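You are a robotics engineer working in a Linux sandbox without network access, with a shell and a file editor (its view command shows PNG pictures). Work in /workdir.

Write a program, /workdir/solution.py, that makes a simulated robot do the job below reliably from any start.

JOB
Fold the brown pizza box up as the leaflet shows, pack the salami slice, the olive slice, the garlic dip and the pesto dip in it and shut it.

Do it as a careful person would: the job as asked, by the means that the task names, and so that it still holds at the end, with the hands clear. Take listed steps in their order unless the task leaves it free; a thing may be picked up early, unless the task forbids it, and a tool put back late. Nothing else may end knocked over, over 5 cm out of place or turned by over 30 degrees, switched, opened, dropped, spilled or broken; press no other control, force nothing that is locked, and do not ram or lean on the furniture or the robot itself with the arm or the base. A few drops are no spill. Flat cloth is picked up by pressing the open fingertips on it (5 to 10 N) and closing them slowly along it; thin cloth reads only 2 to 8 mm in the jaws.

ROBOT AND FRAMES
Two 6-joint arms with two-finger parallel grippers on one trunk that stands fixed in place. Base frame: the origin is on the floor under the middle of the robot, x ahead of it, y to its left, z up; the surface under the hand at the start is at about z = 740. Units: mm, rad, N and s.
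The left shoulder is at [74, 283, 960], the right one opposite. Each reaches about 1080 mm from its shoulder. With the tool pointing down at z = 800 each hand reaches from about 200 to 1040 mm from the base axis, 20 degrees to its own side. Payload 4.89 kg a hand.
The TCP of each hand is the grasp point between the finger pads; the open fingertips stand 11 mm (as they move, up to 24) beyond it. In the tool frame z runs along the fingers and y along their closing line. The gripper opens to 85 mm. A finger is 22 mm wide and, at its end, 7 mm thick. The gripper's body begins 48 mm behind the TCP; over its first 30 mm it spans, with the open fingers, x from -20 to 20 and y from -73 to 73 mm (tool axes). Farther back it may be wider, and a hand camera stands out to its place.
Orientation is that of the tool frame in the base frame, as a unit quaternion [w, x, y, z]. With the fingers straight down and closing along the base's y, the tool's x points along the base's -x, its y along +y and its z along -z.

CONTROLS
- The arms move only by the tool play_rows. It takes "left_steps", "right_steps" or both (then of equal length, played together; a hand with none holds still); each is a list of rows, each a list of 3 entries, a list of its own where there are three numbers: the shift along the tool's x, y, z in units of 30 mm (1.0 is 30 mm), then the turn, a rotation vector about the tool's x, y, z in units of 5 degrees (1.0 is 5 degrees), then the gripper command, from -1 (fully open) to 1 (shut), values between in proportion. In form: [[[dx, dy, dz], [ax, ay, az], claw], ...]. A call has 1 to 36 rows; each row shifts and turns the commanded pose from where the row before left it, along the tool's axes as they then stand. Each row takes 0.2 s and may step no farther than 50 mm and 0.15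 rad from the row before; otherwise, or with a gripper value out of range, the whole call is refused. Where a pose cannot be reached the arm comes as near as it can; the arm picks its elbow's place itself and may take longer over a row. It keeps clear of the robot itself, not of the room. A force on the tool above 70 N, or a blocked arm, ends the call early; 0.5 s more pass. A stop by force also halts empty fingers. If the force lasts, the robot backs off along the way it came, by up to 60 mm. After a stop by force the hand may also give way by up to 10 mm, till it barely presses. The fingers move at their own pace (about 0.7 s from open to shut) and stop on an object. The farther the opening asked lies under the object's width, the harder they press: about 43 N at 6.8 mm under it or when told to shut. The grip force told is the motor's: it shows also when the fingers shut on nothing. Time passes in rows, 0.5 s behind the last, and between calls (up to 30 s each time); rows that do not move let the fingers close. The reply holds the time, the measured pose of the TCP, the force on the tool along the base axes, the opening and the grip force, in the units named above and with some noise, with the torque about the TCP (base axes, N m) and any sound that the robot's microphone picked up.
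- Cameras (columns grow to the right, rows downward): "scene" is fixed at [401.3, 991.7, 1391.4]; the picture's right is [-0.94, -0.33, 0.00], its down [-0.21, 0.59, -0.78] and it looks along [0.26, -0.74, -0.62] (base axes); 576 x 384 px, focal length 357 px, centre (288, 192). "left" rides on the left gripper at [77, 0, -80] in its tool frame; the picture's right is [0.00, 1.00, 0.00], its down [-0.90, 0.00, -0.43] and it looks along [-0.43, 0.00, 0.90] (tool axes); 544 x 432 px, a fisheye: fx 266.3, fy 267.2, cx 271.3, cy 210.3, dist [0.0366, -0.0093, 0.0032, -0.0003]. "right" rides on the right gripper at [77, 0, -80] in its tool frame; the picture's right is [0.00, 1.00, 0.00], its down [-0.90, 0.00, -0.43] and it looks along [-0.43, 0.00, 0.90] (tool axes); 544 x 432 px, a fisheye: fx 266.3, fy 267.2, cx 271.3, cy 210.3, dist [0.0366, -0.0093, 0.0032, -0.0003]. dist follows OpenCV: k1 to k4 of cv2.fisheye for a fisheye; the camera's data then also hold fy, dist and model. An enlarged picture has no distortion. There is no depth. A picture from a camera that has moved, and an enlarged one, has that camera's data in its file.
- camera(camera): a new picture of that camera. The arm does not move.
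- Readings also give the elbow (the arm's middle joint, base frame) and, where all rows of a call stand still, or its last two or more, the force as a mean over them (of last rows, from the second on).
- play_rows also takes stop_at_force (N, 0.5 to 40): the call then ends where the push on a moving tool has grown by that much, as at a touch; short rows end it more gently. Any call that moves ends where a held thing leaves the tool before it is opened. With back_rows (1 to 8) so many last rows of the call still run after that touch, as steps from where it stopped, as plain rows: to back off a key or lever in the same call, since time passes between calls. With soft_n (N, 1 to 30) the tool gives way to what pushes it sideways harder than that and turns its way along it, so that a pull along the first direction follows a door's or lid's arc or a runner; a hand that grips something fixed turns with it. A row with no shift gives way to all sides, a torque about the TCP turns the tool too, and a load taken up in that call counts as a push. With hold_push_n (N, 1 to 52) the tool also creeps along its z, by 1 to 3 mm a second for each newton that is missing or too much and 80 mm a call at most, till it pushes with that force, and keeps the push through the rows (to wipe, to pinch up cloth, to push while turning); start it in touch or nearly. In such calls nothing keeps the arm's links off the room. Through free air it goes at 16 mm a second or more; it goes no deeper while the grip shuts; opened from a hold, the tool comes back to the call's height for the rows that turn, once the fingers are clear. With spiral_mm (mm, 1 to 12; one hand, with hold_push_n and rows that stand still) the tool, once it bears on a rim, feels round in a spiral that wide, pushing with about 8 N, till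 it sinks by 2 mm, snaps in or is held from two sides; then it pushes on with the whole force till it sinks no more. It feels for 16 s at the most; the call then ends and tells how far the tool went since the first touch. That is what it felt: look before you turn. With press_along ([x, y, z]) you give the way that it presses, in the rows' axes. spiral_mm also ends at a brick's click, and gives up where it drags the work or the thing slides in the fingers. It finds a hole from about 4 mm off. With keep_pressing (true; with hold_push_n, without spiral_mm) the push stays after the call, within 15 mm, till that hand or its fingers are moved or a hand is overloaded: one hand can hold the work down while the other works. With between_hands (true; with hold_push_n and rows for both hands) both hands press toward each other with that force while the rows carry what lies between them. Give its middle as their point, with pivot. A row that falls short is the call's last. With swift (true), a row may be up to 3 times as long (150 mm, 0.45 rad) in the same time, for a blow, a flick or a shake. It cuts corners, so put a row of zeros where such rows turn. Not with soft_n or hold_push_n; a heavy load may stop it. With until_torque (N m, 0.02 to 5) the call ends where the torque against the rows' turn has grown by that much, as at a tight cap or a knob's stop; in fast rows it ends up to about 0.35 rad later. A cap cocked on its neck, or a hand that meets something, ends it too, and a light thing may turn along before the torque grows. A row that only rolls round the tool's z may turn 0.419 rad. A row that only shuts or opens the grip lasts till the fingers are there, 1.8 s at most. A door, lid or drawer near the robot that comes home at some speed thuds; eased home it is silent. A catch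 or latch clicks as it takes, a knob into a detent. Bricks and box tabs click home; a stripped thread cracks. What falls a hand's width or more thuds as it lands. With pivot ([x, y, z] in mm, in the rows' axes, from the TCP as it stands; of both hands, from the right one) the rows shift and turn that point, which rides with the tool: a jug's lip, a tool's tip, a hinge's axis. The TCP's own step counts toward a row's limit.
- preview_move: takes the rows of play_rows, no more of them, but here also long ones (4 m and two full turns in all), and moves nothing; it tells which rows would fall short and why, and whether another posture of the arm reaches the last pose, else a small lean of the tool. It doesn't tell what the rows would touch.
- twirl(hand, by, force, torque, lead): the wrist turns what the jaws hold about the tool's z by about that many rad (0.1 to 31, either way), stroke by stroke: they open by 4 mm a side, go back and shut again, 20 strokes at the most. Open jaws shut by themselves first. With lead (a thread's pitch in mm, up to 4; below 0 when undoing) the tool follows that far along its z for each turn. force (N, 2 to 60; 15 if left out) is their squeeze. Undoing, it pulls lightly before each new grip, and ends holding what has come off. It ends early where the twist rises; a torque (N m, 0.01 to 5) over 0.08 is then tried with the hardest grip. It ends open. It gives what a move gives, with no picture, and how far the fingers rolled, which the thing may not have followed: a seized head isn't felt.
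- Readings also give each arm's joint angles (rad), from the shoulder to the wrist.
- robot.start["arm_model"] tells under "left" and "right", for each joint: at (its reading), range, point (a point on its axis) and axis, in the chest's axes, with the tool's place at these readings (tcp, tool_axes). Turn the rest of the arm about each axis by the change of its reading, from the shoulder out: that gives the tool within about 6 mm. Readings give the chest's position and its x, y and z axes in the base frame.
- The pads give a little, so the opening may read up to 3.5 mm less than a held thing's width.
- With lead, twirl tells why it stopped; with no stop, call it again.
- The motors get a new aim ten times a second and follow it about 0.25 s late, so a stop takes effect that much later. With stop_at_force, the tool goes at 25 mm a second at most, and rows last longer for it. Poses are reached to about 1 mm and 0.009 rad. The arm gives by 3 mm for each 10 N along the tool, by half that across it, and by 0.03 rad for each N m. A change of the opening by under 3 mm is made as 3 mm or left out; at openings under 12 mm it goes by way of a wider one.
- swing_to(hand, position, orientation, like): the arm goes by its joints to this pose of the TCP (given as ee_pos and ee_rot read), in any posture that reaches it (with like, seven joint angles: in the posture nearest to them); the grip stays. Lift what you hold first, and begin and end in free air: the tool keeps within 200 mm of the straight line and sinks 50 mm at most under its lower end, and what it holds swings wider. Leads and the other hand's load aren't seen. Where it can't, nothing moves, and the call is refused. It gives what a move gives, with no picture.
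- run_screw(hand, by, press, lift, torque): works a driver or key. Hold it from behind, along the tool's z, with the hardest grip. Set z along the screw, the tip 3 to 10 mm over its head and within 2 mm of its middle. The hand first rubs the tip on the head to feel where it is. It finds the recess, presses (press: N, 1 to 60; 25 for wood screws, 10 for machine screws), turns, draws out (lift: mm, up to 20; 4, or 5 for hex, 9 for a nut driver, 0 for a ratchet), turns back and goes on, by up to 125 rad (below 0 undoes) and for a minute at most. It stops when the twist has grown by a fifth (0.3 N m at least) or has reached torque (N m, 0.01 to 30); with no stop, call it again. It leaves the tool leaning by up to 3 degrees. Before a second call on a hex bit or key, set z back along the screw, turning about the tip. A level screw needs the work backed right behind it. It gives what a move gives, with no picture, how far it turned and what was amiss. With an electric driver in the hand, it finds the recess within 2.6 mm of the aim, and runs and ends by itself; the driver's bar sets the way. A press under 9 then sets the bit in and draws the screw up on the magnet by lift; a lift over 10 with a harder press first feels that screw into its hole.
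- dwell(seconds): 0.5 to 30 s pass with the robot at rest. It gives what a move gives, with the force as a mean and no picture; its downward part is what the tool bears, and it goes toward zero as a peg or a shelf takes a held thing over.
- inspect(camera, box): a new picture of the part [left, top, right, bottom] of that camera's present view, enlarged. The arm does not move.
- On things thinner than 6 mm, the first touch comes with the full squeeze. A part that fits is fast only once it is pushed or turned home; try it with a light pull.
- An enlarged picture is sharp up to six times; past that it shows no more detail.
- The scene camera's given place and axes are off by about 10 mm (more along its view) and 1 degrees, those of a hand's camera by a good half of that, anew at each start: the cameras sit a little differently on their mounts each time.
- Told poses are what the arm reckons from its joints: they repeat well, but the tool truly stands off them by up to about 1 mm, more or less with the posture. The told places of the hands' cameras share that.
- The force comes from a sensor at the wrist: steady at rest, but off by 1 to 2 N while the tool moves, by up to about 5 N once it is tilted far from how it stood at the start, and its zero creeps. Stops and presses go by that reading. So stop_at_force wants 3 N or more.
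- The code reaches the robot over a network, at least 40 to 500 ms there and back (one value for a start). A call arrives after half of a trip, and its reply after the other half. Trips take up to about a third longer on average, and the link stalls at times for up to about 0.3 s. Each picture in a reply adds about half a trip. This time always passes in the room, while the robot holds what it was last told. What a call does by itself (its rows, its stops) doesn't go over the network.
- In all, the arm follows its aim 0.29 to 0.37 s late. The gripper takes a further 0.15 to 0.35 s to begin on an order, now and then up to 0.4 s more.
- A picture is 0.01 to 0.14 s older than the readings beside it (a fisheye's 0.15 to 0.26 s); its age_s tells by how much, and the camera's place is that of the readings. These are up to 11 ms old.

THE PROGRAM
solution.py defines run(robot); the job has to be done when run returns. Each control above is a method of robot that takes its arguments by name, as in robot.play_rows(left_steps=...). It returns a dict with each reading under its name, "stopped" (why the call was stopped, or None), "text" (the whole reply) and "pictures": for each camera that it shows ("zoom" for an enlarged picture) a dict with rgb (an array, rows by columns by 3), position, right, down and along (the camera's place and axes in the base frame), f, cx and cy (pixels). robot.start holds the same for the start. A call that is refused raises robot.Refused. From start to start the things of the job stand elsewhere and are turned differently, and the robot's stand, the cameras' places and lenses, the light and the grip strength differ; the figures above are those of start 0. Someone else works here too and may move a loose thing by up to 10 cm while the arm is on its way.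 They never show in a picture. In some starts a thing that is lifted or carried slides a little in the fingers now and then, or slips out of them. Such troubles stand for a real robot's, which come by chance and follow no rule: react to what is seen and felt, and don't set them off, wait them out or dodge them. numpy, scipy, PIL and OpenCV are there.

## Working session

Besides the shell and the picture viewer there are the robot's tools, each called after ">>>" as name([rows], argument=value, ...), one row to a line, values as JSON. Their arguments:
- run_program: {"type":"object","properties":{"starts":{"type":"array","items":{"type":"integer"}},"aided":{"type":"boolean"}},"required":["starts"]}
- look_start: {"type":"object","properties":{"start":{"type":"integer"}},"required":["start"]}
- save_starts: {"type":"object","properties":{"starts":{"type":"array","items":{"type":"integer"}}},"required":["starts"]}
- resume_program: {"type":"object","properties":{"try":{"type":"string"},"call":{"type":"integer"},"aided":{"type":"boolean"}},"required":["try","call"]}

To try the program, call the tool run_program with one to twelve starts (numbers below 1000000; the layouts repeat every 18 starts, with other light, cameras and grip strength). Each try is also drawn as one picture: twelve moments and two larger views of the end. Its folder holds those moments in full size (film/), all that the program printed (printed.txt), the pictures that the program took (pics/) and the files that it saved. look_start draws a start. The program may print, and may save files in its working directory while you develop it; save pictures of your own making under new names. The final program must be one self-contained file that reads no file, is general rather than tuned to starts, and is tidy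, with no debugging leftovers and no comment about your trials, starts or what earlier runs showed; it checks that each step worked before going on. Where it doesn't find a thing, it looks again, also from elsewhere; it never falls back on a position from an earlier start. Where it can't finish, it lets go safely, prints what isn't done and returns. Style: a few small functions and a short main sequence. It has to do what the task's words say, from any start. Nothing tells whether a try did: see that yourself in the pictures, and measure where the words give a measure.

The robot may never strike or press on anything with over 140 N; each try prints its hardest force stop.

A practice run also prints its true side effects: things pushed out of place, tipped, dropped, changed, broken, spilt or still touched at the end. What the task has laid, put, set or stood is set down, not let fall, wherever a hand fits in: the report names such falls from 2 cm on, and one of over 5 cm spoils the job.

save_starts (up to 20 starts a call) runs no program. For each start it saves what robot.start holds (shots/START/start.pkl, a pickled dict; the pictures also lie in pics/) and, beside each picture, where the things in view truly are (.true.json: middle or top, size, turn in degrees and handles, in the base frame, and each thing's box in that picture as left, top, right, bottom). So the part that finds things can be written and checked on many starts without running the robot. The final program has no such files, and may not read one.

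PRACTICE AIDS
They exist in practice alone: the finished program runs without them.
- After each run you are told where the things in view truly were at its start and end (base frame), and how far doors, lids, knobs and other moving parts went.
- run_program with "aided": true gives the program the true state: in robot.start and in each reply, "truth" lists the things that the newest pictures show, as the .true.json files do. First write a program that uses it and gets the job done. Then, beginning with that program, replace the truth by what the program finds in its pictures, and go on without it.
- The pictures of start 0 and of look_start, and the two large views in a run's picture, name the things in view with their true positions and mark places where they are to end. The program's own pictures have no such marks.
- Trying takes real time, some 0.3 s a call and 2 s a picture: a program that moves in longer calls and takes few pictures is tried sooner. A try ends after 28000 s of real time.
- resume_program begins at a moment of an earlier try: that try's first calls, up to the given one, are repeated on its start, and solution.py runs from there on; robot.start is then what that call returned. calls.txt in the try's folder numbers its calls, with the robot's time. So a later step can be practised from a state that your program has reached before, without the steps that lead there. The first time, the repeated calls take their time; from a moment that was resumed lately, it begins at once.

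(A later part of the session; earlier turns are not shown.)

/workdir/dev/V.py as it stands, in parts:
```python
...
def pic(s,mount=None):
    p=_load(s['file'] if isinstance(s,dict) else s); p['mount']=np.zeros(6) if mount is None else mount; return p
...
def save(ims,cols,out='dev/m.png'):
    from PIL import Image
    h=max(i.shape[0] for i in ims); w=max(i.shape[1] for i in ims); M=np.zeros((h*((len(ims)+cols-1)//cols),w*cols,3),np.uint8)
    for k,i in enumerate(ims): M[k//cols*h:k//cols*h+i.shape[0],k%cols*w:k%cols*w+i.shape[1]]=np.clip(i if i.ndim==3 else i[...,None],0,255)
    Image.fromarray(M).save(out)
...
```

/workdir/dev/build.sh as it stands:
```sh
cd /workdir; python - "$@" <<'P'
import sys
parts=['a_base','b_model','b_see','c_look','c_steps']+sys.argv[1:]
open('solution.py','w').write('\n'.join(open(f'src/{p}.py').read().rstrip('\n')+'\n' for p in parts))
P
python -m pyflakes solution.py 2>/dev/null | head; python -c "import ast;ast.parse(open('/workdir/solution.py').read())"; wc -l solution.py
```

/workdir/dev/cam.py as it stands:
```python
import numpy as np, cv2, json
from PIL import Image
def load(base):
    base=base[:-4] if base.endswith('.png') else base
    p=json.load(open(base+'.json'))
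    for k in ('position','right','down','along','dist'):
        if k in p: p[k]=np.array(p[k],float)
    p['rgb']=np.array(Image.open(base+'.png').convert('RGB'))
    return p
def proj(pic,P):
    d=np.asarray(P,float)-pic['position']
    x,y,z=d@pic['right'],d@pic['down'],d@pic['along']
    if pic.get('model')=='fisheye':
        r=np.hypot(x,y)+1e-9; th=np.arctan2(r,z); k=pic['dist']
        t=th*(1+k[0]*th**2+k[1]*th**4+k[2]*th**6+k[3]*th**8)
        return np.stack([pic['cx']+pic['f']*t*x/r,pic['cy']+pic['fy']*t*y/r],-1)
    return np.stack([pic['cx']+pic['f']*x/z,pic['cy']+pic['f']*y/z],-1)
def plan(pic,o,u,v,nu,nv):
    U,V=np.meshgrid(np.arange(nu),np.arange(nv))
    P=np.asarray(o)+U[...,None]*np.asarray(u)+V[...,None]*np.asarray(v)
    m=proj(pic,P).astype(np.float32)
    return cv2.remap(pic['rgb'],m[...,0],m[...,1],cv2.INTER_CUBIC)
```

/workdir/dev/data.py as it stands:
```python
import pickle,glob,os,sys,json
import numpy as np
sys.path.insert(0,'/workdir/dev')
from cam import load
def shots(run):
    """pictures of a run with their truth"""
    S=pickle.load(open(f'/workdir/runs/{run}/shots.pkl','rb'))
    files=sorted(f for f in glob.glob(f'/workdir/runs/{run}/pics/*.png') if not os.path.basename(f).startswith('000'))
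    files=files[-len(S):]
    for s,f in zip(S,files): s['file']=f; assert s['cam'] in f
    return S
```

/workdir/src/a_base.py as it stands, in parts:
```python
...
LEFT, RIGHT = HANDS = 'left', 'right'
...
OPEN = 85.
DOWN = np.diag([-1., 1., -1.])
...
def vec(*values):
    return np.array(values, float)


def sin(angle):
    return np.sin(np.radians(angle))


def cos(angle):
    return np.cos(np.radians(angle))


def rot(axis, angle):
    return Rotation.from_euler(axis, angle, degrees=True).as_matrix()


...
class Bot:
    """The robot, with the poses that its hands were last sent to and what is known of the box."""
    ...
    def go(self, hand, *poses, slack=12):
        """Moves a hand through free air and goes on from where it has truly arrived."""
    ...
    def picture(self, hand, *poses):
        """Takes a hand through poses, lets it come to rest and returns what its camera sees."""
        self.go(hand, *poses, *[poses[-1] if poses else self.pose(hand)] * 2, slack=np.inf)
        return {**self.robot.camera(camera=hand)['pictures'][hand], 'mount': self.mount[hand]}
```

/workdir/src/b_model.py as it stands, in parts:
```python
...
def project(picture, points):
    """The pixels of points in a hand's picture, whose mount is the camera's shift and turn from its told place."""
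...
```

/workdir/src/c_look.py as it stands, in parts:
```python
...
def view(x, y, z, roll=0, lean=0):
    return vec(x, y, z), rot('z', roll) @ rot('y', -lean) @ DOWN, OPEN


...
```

View /workdir/runs/098_start179/film.png

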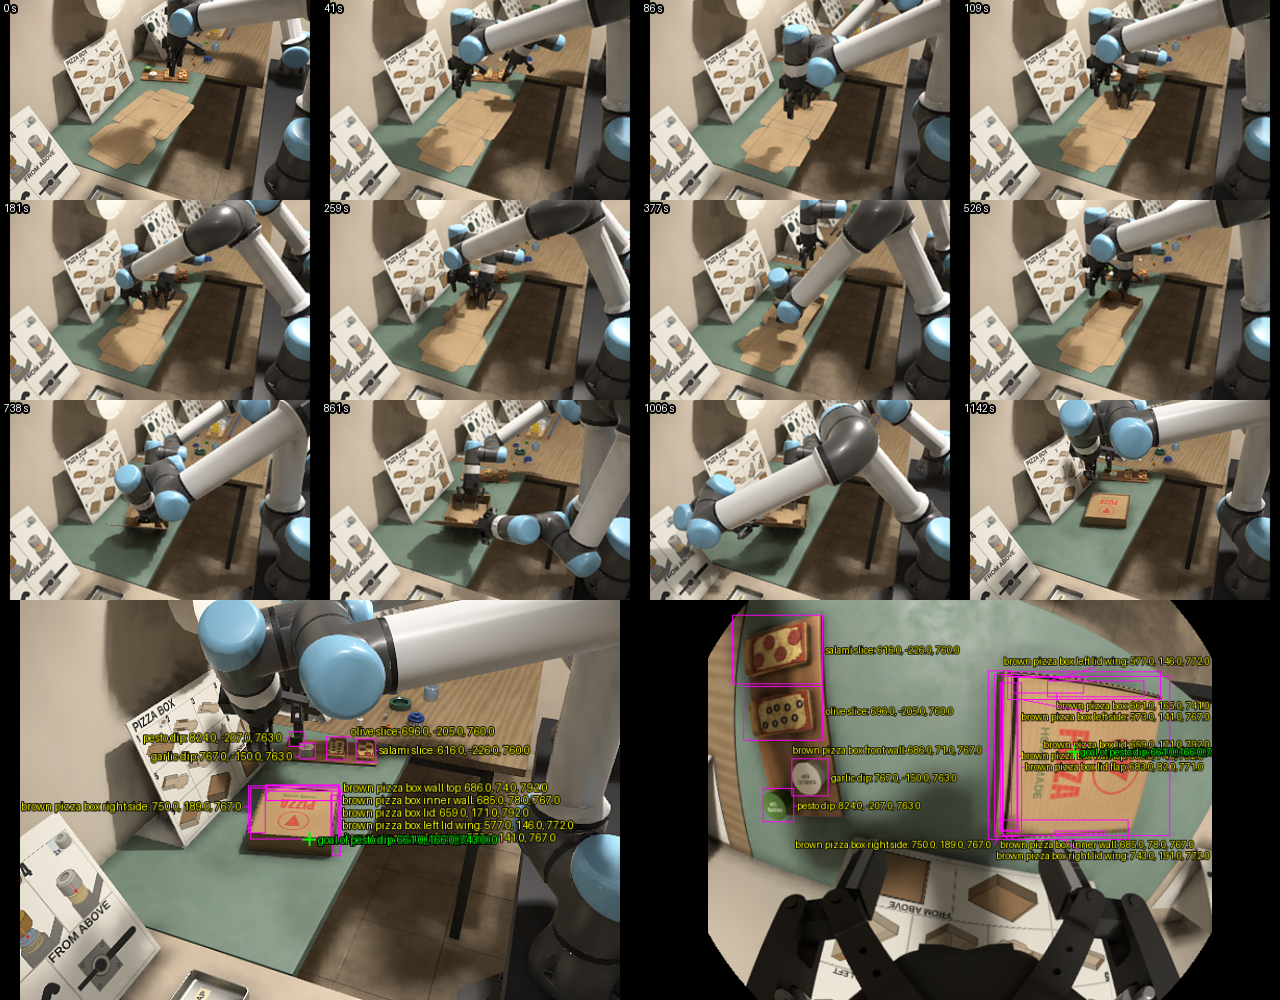

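```bash
cd /workdir && grep -c "leant" runs/*/log.txt | grep -v ":0"; ls runs/098_start179/film; cat runs/098_start179/pics/000_scene.json | tr -d ' \n' | cut -c1-300; cat > dev/t5.py <<'E'
exec(open('/workdir/dev/V.py').read())
from PIL import Image
fs=sorted(glob.glob('/workdir/runs/098_start179/film/*.png'))
ims=[np.array(Image.open(f).convert('RGB')) for f in (fs[0],fs[-1])]
ims+=[np.array(Image.open(sorted(glob.glob(f'/workdir/runs/{r}/film/*.png'))[k]).convert('RGB')) for r,k in (('091_start161',0),('091_start161',-1))]
print([i.shape for i in ims])
save(ims,2)
E
python dev/t5.py
```

```text
runs/098_start179/log.txt:7
00_0s.png
01_41s.png
02_86s.png
03_109s.png
04_181s.png
05_259s.png
06_377s.png
07_526s.png
08_738s.png
09_861s.png
10_1006s.png
11_1142s.png
{"position":[242.0,1121.0,1519.0],"right":[-0.9249,-0.3803,0.0],"down":[-0.2052,0.499,-0.8419],"along":[0.3202,-0.7787,-0.5396],"f":527.5,"cx":288.0,"cy":192.0,"age_s":0.063}
[(400, 640, 3), (400, 640, 3), (400, 640, 3), (400, 640, 3)]
```

View /workdir/dev/m.png

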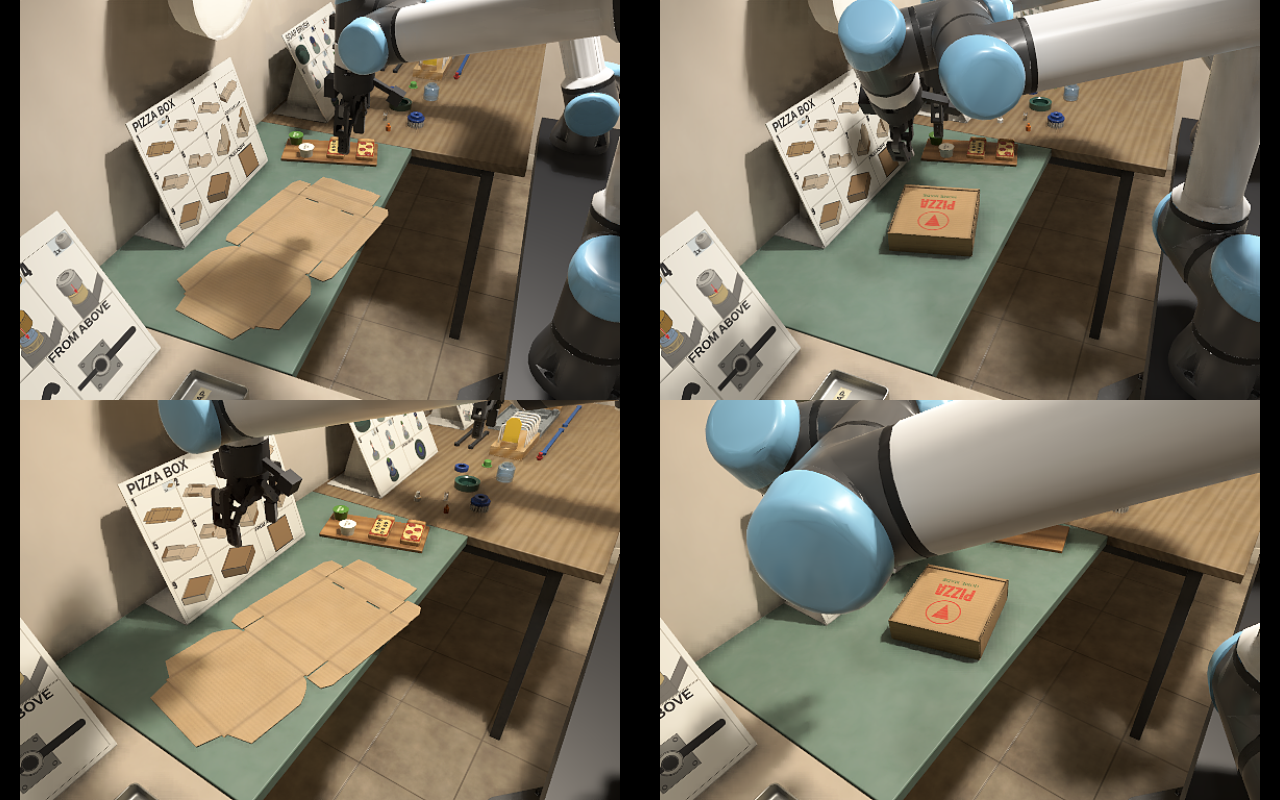

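```bash
cd /workdir && cat > src/z_p3.py <<'E'

def run(robot):
    bot=Bot(robot)
    for hand,x,y,z in (LEFT,480,330,330),(LEFT,480,130,420),(RIGHT,480,-330,330),(RIGHT,520,-200,480):
        p=bot.picture(hand,view(x,y,z,-20 if y>200 else 20 if y<-100 else 0,62))
        if (hand,y)==(LEFT,130): bot.go(LEFT,view(480,330,330,0,62))
    m=robot.start['arm_model']['right']
    print({k:np.round(v,2).tolist() if k!='joints' else [{a:np.round(b,2).tolist() for a,b in j.items() if a in('at','point','axis')} for j in v] for k,v in m.items()} if 'joints' in m else m)
E
bash dev/build.sh z_p3; sed -n 1,40p dev/ik.py | cut -c1-200
```

```text
1213 solution.py
import numpy as np, pickle
from scipy.spatial.transform import Rotation as Rot
M=pickle.load(open('/workdir/shots/0/start.pkl','rb'))['arm_model']
IDX=[0,1,3,4,5,6]
def fk(h,q):
    m=M[h]; R=np.eye(3); t=np.zeros(3); ax=[];pt=[]
    for i,j in enumerate(IDX):
        a=np.array(m['axis'][j]); a/=np.linalg.norm(a); p=np.array(m['point'][j])+[0,0,960]
        ax.append(R@a); pt.append(R@p+t)
        Rj=Rot.from_rotvec(a*(q[i]-m['at'][j])).as_matrix()
        t=R@(p-Rj@p)+t; R=R@Rj
    return R@(np.array(m['tcp'])+[0,0,960])+t, R@np.array(m['tool_axes']).T, np.array(ax), np.array(pt)
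def ik(h,p,R,q=None):
    m=M[h]; q=np.array([m['at'][j] for j in IDX]) if q is None else q.copy()
    lo,hi=np.array([m['range'][j] for j in IDX]).T
    for it in range(200):
        pp,RR,ax,pt=fk(h,q)
        e=np.r_[p-pp,300*Rot.from_matrix(R@RR.T).as_rotvec()]
        if np.linalg.norm(e)<0.05: break
        J=np.vstack([np.cross(ax,pp-pt).T,300*ax.T])
        dq=np.linalg.solve(J.T@J+100*np.eye(6),J.T@e); dq*=min(1,0.2/np.abs(dq).max())
        q=np.clip(q+dq,lo,hi)
    return q,np.linalg.norm(e)
```

>>> run_program(starts=[179], aided=true)

```text
start 179: the program ran to its end; ended at 13 s after 9 calls; force stops 0; side effects: none; picture: runs/099_start179/film.png
truly, at the start (base frame, mm): brown pizza box middle [636.0, 145.0, 741.0], turned -10.0 degrees; salami slice middle [616.0, -226.0, 760.0], turned -75.0 degrees; brown pizza box inside top [636.0, 147.0, 743.0], turned -10.0 degrees; olive slice middle [696.0, -205.0, 760.0], turned -75.0 degrees; garlic dip middle [767.0, -150.0, 763.0], turned -75.0 degrees; pesto dip middle [824.0, -207.0, 763.0], turned -75.0 degrees; pump piston middle [698.0, -430.0, 754.0], turned -90.0 degrees; serving board middle [713.0, -200.0, 745.0], turned -75.0 degrees; soap valve middle [598.0, -405.0, 752.0], turned -90.0 degrees; brown pizza box left side middle [521.0, 166.0, 741.0], turned to 0.0 degrees (shut 90.0, open 0.0); pump spring middle [628.0, -475.0, 753.0], turned -90.0 degrees; brown pizza box left back ear middle [543.0, 286.0, 741.0], turned to 0.0 degrees (shut 90.0, open 0.0); brown pizza box back wall middle [658.0, 265.0, 741.0], turned to -0.0 degrees (shut 90.0, open 0.0); brown pizza box left front ear middle [499.0, 46.0, 741.0], turned to -0.0 degrees (shut 90.0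, open 0.0); bristle head middle [528.0, -475.0, 759.0], turned -90.0 degrees; brown pizza box front wall middle [614.0, 26.0, 741.0], turned to -0.0 degrees (shut 90.0, open 0.0)
truly, at the end (base frame, mm): brown pizza box middle [636.0, 145.0, 741.0], turned -10.0 degrees; salami slice middle [616.0, -226.0, 760.0], turned -75.0 degrees; brown pizza box inside top [636.0, 147.0, 743.0], turned -10.0 degrees; olive slice middle [696.0, -205.0, 760.0], turned -75.0 degrees; garlic dip middle [767.0, -150.0, 763.0], turned -75.0 degrees; pesto dip middle [824.0, -207.0, 763.0], turned -75.0 degrees; brown pizza box left back ear middle [543.0, 286.0, 741.0], turned to 0.0 degrees (shut 90.0, open 0.0); brown pizza box left lid wing middle [574.0, 402.0, 741.0], turned to 0.0 degrees (shut 90.0, open 0.0); brown pizza box left side middle [521.0, 166.0, 741.0], turned to 0.0 degrees (shut 90.0, open 0.0); brown pizza box back wall middle [658.0, 265.0, 741.0], turned to -0.0 degrees (shut 90.0, open 0.0); brown pizza box lid middle [679.0, 380.0, 741.0], turned to 0.0 degrees (shut 90.0, open 0.0); brown pizza box lid flap middle [699.0, 490.0, 741.0], turned to 0.0 degrees (shut 90.0, open 0.0); brown pizza box left front ear middle [499.0, 46.0, 741.0], turned to -0.0 degrees (shut 90.0, open 0.0); brown pizza box right back ear middle [772.0, 244.0, 741.0], turned to 0.0 degrees (shut 90.0, open 0.0); brown pizza box right lid wing middle [784.0, 364.0, 741.0], turned to 0.0 degrees (shut 90.0, open 0.0)
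truly, parts that move: brown pizza box left side turns from 90 (shut) to 0 (open) degrees: 0 at the start, 0 to 0 on the way, 0 at the end; brown pizza box left back ear turns from 90 (shut) to 0 (open) degrees: 0 at the start, 0 to 0 on the way, 0 at the end; brown pizza box back wall turns from 90 (shut) to 0 (open) degrees: -0 at the start, -0 to -0 on the way, -0 at the end; brown pizza box left front ear turns from 90 (shut) to 0 (open) degrees: -0 at the start, -0 to -0 on the way, -0 at the end; brown pizza box front wall turns from 90 (shut) to 0 (open) degrees: -0 at the start, -0 to -0 on the way, -0 at the end; brown pizza box left lid wing turns from 90 (shut) to 0 (open) degrees: 0 at the start, 0 to 0 on the way, 0 at the end; brown pizza box inner wall turns from 90 (shut) to 0 (open) degrees: 0 at the start, 0 to 0 on the way, 0 at the end; brown pizza box right front ear turns from 90 (shut) to 0 (open) degrees: -0 at the start, -0 to -0 on the way, -0 at the end
{'at': [-0.05655, 0.41888, 0.0, 1.48091, 1.89927, 1.57115, -0.05742], 'range': [[-2.96706, 2.96706], [-1.65806, 1.95477], [0.0, 0.0], [0.03491, 2.86234], [-1.15192, 4.76475], [-2.96706, 2.96706], [-3.05433, 3.05433]], 'point': [[60.0, -420.0, 0.0], [67.8, -282.2, 0.0], [67.8, -282.2, 0.0], [233.0, -422.8, 388.3], [603.4, -443.8, 261.6], [610.6, -317.0, 261.6], [710.3, -322.7, 161.5]], 'axis': [[0.0, 0.0, 1.0], [0.0566, 0.9984, 0.0], [0.0, 0.0, 0.0], [0.0566, 0.9984, 0.0], [-0.0566, -0.9984, 0.0], [-0.9984, 0.0566, 0.0005], [-0.0005, -0.0003, -1.0]], 'slides': [False, False, False, False, False, False, False], 'tcp': [710.3, -322.7, 19.5], 'tool_axes': [[-1.0, -0.0009, 0.0005], [-0.0009, 1.0, -0.0003], [-0.0005, -0.0003, -1.0]]}
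```

```bash
cd /workdir && cat > dev/t5.py <<'E'
exec(open('/workdir/dev/V.py').read())
fs=sorted(glob.glob('/workdir/runs/099_start179/pics/*.png'))[3:]; print(fs)
save([pic(f)['rgb'] for f in fs],2)
E
python dev/t5.py
```

```text
['/workdir/runs/099_start179/pics/002_left.png', '/workdir/runs/099_start179/pics/005_left.png', '/workdir/runs/099_start179/pics/008_right.png', '/workdir/runs/099_start179/pics/011_right.png']
```

View /workdir/dev/m.png

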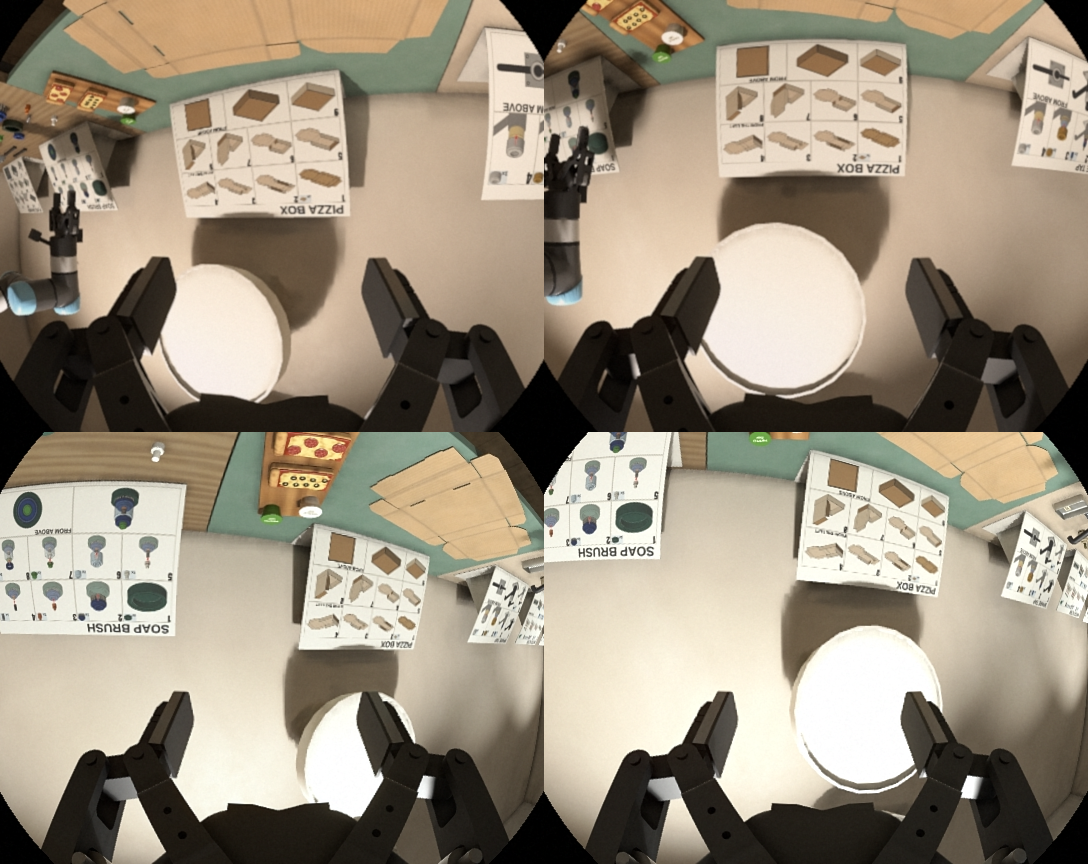

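```bash
cd /workdir && cat > dev/t10.py <<'E'
exec(open('/workdir/dev/V.py').read())
fs=sorted(glob.glob('/workdir/runs/099_start179/pics/*.png'))[3:]
P=[pic(f) for f in fs]
pts=[[(162,340),(205,265),(280,350),(235,402)],[(777-544,223),(865-544,312),(780-544,396),(704-544,340),(840-544,250)],[(305,745-432),(360,692-432),(414,730-432)],[(791-544,710-432),(865-544,627-432),(941-544,690-432),(862-544,792-432)]]
def ring(v):
    a=np.radians(np.arange(0,360,.5)); n=rot('z',v[4])@rot('y',v[5])
    return v[:3]+v[3]*(np.stack([0*a,np.cos(a),np.sin(a)],1)@n.T)
def res(v):
    return np.concatenate([np.linalg.norm(project(p,ring(v))[None]-np.array(q)[:,None],axis=-1).min(1) for p,q in zip(P,pts)])
r=least_squares(res,[880,50,1300,140,0,0]); print(r.x,np.round(r.fun,1))
import pickle
S=pickle.load(open('/workdir/runs/098_start179/shots.pkl','rb')); print(S[-1]['place'])
E
python dev/t10.py; cat > solution.py <<'E'
def run(robot):
    print(robot.start['text'][:1500])
E
grep -n "" runs/098_start179/calls.txt | tail -14 | tr '\n' ';'
```

```text
[ 855.6    51.07 1288.89  165.51    7.05  -19.89] [0.5 0.4 0.3 4.1 0.5 2.  2.2 1.7 0.2 1.1 1.3 0.3 1.3 0.2 0.9 0.9]
[662.41 167.71  15.17]
436:436 1115.0 s play_rows;437:437 1115.9 s play_rows;438:438 1118.3 s play_rows;439:439 1120.5 s play_rows;440:440 1131.2 s dwell;441:441 1132.9 s play_rows;442:442 1135.0 s play_rows;443:443 1136.1 s dwell;444:444 1137.0 s play_rows;445:445 1137.9 s play_rows;446:446 1138.8 s play_rows;447:447 1139.7 s play_rows;448:448 1140.8 s dwell;449:449 1141.7 s play_rows;
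```

```bash
cd /workdir && cat > src/z_p3.py <<'E'

def run(robot):
    print(robot.start['text'][:1500])
    bot=Bot(robot)
    robot.camera(camera='scene')
    bot.picture(LEFT,(vec(690,470,330),rot('x',-80)@rot('z',-90)@DOWN,OPEN))
    bot.picture(LEFT,(vec(600,420,480),rot('z',15)@rot('x',-70)@rot('z',90)@DOWN,OPEN)) if 0 else 0
    print(bot.last['text'][-300:])
E
bash dev/build.sh z_p3
```

```text
1213 solution.py
```

>>> resume_program(try="098_start179", call=441)

```text
start 179: the program ran to its end; ended at 1138 s after 3 calls; force stops 0; side effects: none; picture: runs/100_start179/film.png
truly, at the start (base frame, mm): brown pizza box middle [636.0, 145.0, 741.0], turned -10.0 degrees; salami slice middle [616.0, -226.0, 760.0], turned -75.0 degrees; brown pizza box inside top [636.0, 147.0, 743.0], turned -10.0 degrees; olive slice middle [696.0, -205.0, 760.0], turned -75.0 degrees; garlic dip middle [767.0, -150.0, 763.0], turned -75.0 degrees; pesto dip middle [824.0, -207.0, 763.0], turned -75.0 degrees; pump piston middle [698.0, -430.0, 754.0], turned -90.0 degrees; serving board middle [713.0, -200.0, 745.0], turned -75.0 degrees; soap valve middle [598.0, -405.0, 752.0], turned -90.0 degrees; brown pizza box left side middle [521.0, 166.0, 741.0], turned to 0.0 degrees (shut 90.0, open 0.0); pump spring middle [628.0, -475.0, 753.0], turned -90.0 degrees; brown pizza box left back ear middle [543.0, 286.0, 741.0], turned to 0.0 degrees (shut 90.0, open 0.0); brown pizza box back wall middle [658.0, 265.0, 741.0], turned to -0.0 degrees (shut 90.0, open 0.0); brown pizza box left front ear middle [499.0, 46.0, 741.0], turned to -0.0 degrees (shut 90.0, open 0.0); bristle head middle [528.0, -475.0, 759.0], turned -90.0 degrees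; brown pizza box front wall middle [614.0, 26.0, 741.0], turned to -0.0 degrees (shut 90.0, open 0.0)
truly, at the end (base frame, mm): brown pizza box middle [661.0, 165.0, 741.0], turned 15.0 degrees; salami slice middle [616.0, -226.0, 760.0], turned -75.0 degrees; olive slice middle [696.0, -205.0, 760.0], turned -75.0 degrees; garlic dip middle [767.0, -150.0, 763.0], turned -75.0 degrees; pesto dip middle [824.0, -207.0, 763.0], turned -75.0 degrees; brown pizza box wall top middle [686.0, 74.0, 792.0], turned to 86.0 degrees (shut 90.0, open 0.0); brown pizza box lid flap middle [683.0, 82.0, 771.0], turned to 87.2 degrees (shut 90.0, open 0.0); brown pizza box front wall middle [686.0, 71.0, 767.0], turned to 89.4 degrees (shut 90.0, open 0.0); brown pizza box inner wall middle [685.0, 78.0, 767.0], turned to 93.1 degrees (shut 90.0, open 0.0); brown pizza box lid middle [659.0, 171.0, 792.0], turned to 92.5 degrees (shut 90.0, open 0.0); brown pizza box right lid wing middle [743.0, 191.0, 772.0], turned to 92.8 degrees (shut 90.0, open 0.0); brown pizza box right side middle [750.0, 189.0, 767.0], turned to 89.7 degrees (shut 90.0, open 0.0); brown pizza box left lid wing middle [577.0, 146.0, 772.0], turned to 91.6 degrees (shut 90.0, open 0.0); brown pizza box left side middle [573.0, 141.0, 767.0], turned to 89.8 degrees (shut 90.0, open 0.0); leaflet middle [927.0, 120.0, 885.0], turned -90.0 degrees; brown pizza box back wall middle [635.0, 259.0, 767.0], turned to 87.5 degrees (shut 90.0, open 0.0)
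truly, parts that move: brown pizza box left side turns from 90 (shut) to 0 (open) degrees: 0 at the start, 0 to 140.6 on the way, 89.8 at the end; brown pizza box left back ear turns from 90 (shut) to 0 (open) degrees: 0 at the start, -12.5 to 143 on the way, 89.4 at the end; brown pizza box back wall turns from 90 (shut) to 0 (open) degrees: -0 at the start, -0 to 90.5 on the way, 87.5 at the end; brown pizza box left front ear turns from 90 (shut) to 0 (open) degrees: -0 at the start, -12.5 to 138.3 on the way, 89.6 at the end; brown pizza box front wall turns from 90 (shut) to 0 (open) degrees: -0 at the start, -0.1 to 90.6 on the way, 89.4 at the end; brown pizza box lid turns from 90 (shut) to 0 (open) degrees: 0 at the start, -0.4 to 92.5 on the way, 92.5 at the end; brown pizza box left lid wing turns from 90 (shut) to 0 (open) degrees: 0 at the start, 0 to 153.7 on the way, 91.6 at the end; brown pizza box right back ear turns from 90 (shut) to 0 (open) degrees: 0 at the start, -4.5 to 144.5 on the way, 89.4 at the end
time: 1132.9
left_ee_pos: [608.1, 368.0, 1047.2]
left_ee_rot: [0.047, -0.125, 0.928, -0.349]
left_contact_force: [1.0, -1.2, -0.3]
left_mean force: [1.38, -0.77, 0.49]
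left_torque: [0.09, 0.08, -0.04]
left_opening: 60.5
left_grasp_force: 0.0
left_joint angles: [-0.461, 0.077, 0.0, 1.854, 1.765, 0.867, -0.253]
left_elbow: [92.0, 428.0, 1384.1]
right_ee_pos: [706.4, 30.1, 939.5]
right_ee_rot: [-0.002, -0.133, 0.991, 0.007]
right_contact_force: [0.0, 0.0, -0.7]
right_mean force: [1.48, 0.38, 0.62]
right_torque: [0.0, -0.01, 0.0]
right_opening: 85.1
right_grasp_force: 0.0
right_joint angles: [0.433, 0.761, 0.0, 1.033, 1.794, 1.557, 0.168]
right_elbow: [323.0, -291.1, 1267.9]
right joints allow a turn about the tool's z of: [2.793, -3.142]
the right wrist leant on something, up to 98 N
chest position: [-0.1, 0.1, 959.9]
chest axes: [[1.0, 0.0001, 0.0], [-0.0001, 1.0, 0.0001], [0.0, -0.0001, 1.0]]
stops so far: 1
stopped in row 6 (right hand): the arm was blocked; the commanded pose is now the measured one
9.9, 1267.1]
left joints allow a turn about the tool's z of: [0.175, -5.934]
the right wrist leant on something, up to 39 N
chest position: [-0.8, -0.8, 960.0]
chest axes: [[1.0, 0.0, 0.001], [0.0, 1.0, 0.0009], [-0.001, -0.0009, 1.0]]
hardest press of base, trunk or arm so far: 39 N
stops so far: 1
```

```bash
cd /workdir && cat > dev/t5.py <<'E'
exec(open('/workdir/dev/V.py').read())
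fs=sorted(glob.glob('/workdir/runs/100_start179/pics/*.png'))[-2:]; print(fs)
save([pic(f)['rgb'] for f in fs],2)
E
python dev/t5.py
```

```text
['/workdir/runs/100_start179/pics/497_scene.png', '/workdir/runs/100_start179/pics/499_left.png']
```

View /workdir/dev/m.png

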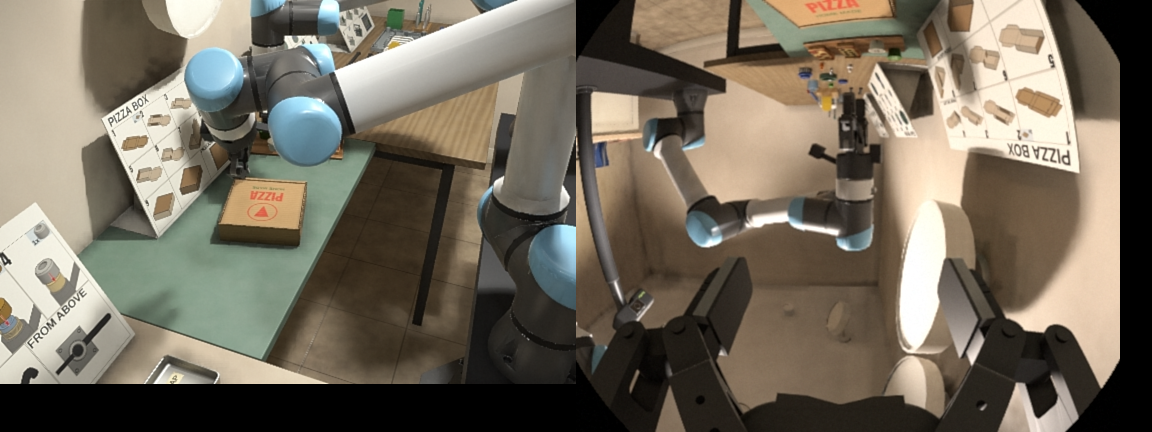

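```bash
cd /workdir && wc -l src/*.py && cat src/c_look.py
```

```text
  198 src/a_base.py
  227 src/b_model.py
   74 src/b_see.py
   83 src/b_truth.py
  173 src/c_look.py
  528 src/c_steps.py
   13 src/exp.py
   38 src/z_bad.py
    9 src/z_exp.py
   11 src/z_gain.py
   28 src/z_jolt.py
   67 src/z_log.py
   30 src/z_p1.py
    7 src/z_p2.py
    8 src/z_p3.py
   15 src/z_probe.py
    2 src/z_short.py
 1511 total

# ---------------------------------------------------------------- looking and holding

def toward(hand):
    return 1 if hand == LEFT else -1


def view(x, y, z, roll=0, lean=0):
    return vec(x, y, z), rot('z', roll) @ rot('y', -lean) @ DOWN, OPEN


def park(bot, hand):
    bot.rise(hand, 170)
    bot.go(hand, (vec(-80, 230 * toward(hand), 200), *bot.pose(hand)[1:]))


def has_load(bot, hand):
    """Whether the jaws press on something; soft food pushes back little more than the reading wavers."""
    for _ in range(3):
        if bot.last[hand + '_grasp_force'] > .45:
            return True
        bot.dwell(.5)
    return False


def set_down(bot, hand, level):
    """Lowers a hand to a level, or until what it holds is borne; a first touch high above it is tried again."""
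    for _ in range(2):
        if bot.pose(hand)[0][2] > level + 8:
            bot.touch(hand, bot.pose(hand)[0][2] - level, 3)


def let_go(bot, hand):
    """Sets down any food that a hand may hold, opens its jaws and takes it away from the work."""
    if hand == RIGHT and DIP.squeeze <= bot.gap[hand] <= SLICE.squeeze:
        set_down(bot, hand, 22)
    bot.set_jaws(hand, min(OPEN, bot.opening(hand) + 15))
    bot.path(hand, [drawn_back(bot.pose(hand), 40)])
    bot.rise(hand, 170)


def look(bot, hand, wanted=None):
    """Finds the box anew, from other places if need be; returns whether it has the wanted folds."""
    wanted, seen = wanted or {}, False
    over_lid = hand == LEFT and 'back wall' in {**bot.folds, **wanted}
    pose = view(35, 110, 300) if over_lid else view(10, 150, 220) if hand == LEFT else view(10, -140, 200)
    if bot.pose(hand)[0][2] < 100:
        bot.rise(hand, 130)
    here, place, folds = bot.pose(hand), bot.place, bot.folds
    way = [moved(here, z=max(0, 270 - here[0][2]))] if over_lid else []
    for x, y, z in (0, 0, 0), (-50, 25, 10), (-20, 50, 50):
        fit = locate(bot.picture(hand, *way, moved(pose, x, y * toward(hand), z)), place, folds, wanted)
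        if fit.good:
            bot.place, bot.folds, seen = fit.place, fit.folds, True
            if all(abs(fit.folds[name] - angle) < 15 for name, angle in wanted.items()):
                return True
        way = []
    if not seen:
        raise Unfinished('the box is not to be seen in the shape that it should have')
    return False


def pin(bot, hand, opening):
    """Pins the base to the table with two spread fingertips, and has the other hand see that they are on it."""
    axes = rot('x', -25 * toward(hand)) @ rot('z', -90 * toward(hand)) @ DOWN
    pose = tips_at(vec(0, 50 if hand == LEFT else -35, 3), axes, opening)
    for _ in range(3):
        place = bot.place
        bot.go(hand, moved(pose, z=100), moved(pose, z=58))
        with suppress(Overloaded):
            on_base = bot.touch(hand, 70, 5) and bot.pose(hand)[0][2] < pose[0][2] + 6
            if on_base:
                bot.stay(hand, 5, hold_push_n=45, keep_pressing=True, press_along=(axes.T @ vec(0, 0, -1)).tolist())
            look(bot, OTHER[hand])
            if on_base and np.linalg.norm((bot.place - place)[:2]) < 10:
                return
        bot.rise(hand, 170)
    raise Unfinished('the base cannot be held down')


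def try_fold(bot, hand, wanted, fold, *arguments):
    """Makes a fold while the other hand pins the base; returns whether a look shows that it has taken."""
    try:
        fold(bot, *arguments)
    except Overloaded:                                  # such a stop also ends the other hand's hold
        let_go(bot, hand)
        look(bot, hand, wanted)
        pin(bot, OTHER[hand], bot.gap[OTHER[hand]])
    return look(bot, hand, wanted)


def make_fold(bot, hand, wanted, fold, *arguments):
    """Makes a fold until it has taken."""
    if not any(try_fold(bot, hand, wanted, fold, *arguments) for _ in range(3)):
        raise Unfinished(f'the {list(wanted)[-1]} will not stay folded')


# ---------------------------------------------------------------- placing the blank

def find_blank(bot):
    """Looks for the flat blank from where the left hand starts, and from farther out if need be."""
    start = bot.pose(LEFT)
    for x, y in (0, 0), (80, -40), (80, 80):
        picture = bot.picture(LEFT, moved(start, x, y))
        place = seek_box(picture, vec(*picture['position'][:2], 0) + [200, -50, 0], {})
        fit = fit_box([picture], place, {}, calibrate=True)
        if fit.good:
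            bot.place = fit.place
            return
    raise Unfinished('the box is not to be seen')


def calibrate(bot, hand, *views):
    """Learns from several views of the flat blank how a camera sits on its hand."""
    for _ in range(3):
        pictures = [bot.picture(hand, pose) for pose in views]
        fit = fit_box(pictures, bot.place, {}, calibrate=True)
        fit = fit_box([{**picture, 'mount': fit.mount} for picture in pictures], fit.place, {}, calibrate=True)
        if fit.good:
            bot.place, bot.mount[hand] = fit.place, fit.mount
            return
        bot.place = seek_box(pictures[-1], bot.place, {})
    raise Unfinished(f'the {hand} camera does not see the blank clearly')


def find_room(bot):
    """Finds the table's edge and returns the place there at which both hands reach all round the blank."""
    for x, y, z in (-10, 90, 260), (-50, 20, 280), (-70, 120, 230):
        bot.edge, limit = free_table(bot.picture(LEFT, view(x, y, z, -bot.place[2])), bot.place)
        if 30 < bot.place[0] - bot.edge < 300:
            goal = vec(bot.edge + 105, max(limit + 238, 140), 0)
            return goal - vec(1, .2, 0) * np.clip(np.linalg.norm(goal[:2] - RIGHT_ARM) - 950, 0, 34)
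    raise Unfinished("the table's edge is not to be seen")


def carried(bot, pose, goal, shares):
    """The poses of a hand that rides on the box while the box goes to the goal."""
    shift, turn = rot('z', -bot.place[2]) @ vec(*(goal - bot.place)[:2], 0), goal[2] - bot.place[2]
    return [(rot('z', turn * s) @ pose[0] + shift * s, rot('z', turn * s) @ pose[1], pose[2]) for s in shares]


def is_at(bot, goal, distance, angle):
    return np.all(np.abs(goal - bot.place) < [distance, distance, angle])


def drag(bot, goal):
    """Slides the flat blank toward a place with one fingertip of each hand."""
    poses = {LEFT: tips_at(vec(-30, 200, 3), rot('z', -90) @ DOWN, 0),
             RIGHT: tips_at(vec(-60, -130, 3), rot('z', 10) @ rot('y', -25) @ DOWN, 0)}
    for hand in HANDS:
        bot.go(hand, moved(poses[hand], z=80), moved(poses[hand], z=30))
        bot.touch(hand, 40, 4)
    rows = {}
    for hand in HANDS:
        way = carried(bot, moved(bot.pose(hand), z=-4), goal, np.r_[0, 0, np.linspace(0, 1, 14), 1])
        rows[hand] = bot.rows(hand, way + [moved(way[-1], z=z) for z in (10, 40, 80, 120)], 50, .15)
    bot.play(rows)
    bot.place = goal


def place_blank(bot):
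    """Brings the blank square to the table's edge."""
    find_blank(bot)
    calibrate(bot, LEFT, view(0, 170, 220, 90), view(0, 0, 220, -90), view(-10, 90, 260, -bot.place[2]))
    goal = find_room(bot)
    for attempt in range(6):
        if is_at(bot, goal, 6 + attempt, 1.8 + attempt / 4):
            park(bot, LEFT)
            calibrate(bot, RIGHT, view(0, -160, 220, -90), view(-25, -115, 220), view(-80, -55, 220, 90))
            return
        drag(bot, vec(goal[0], max(goal[1], bot.place[1]), 0) if abs(bot.place[2]) > 8 else goal)
        look(bot, LEFT)
    raise Unfinished('the blank cannot be brought within reach')
```

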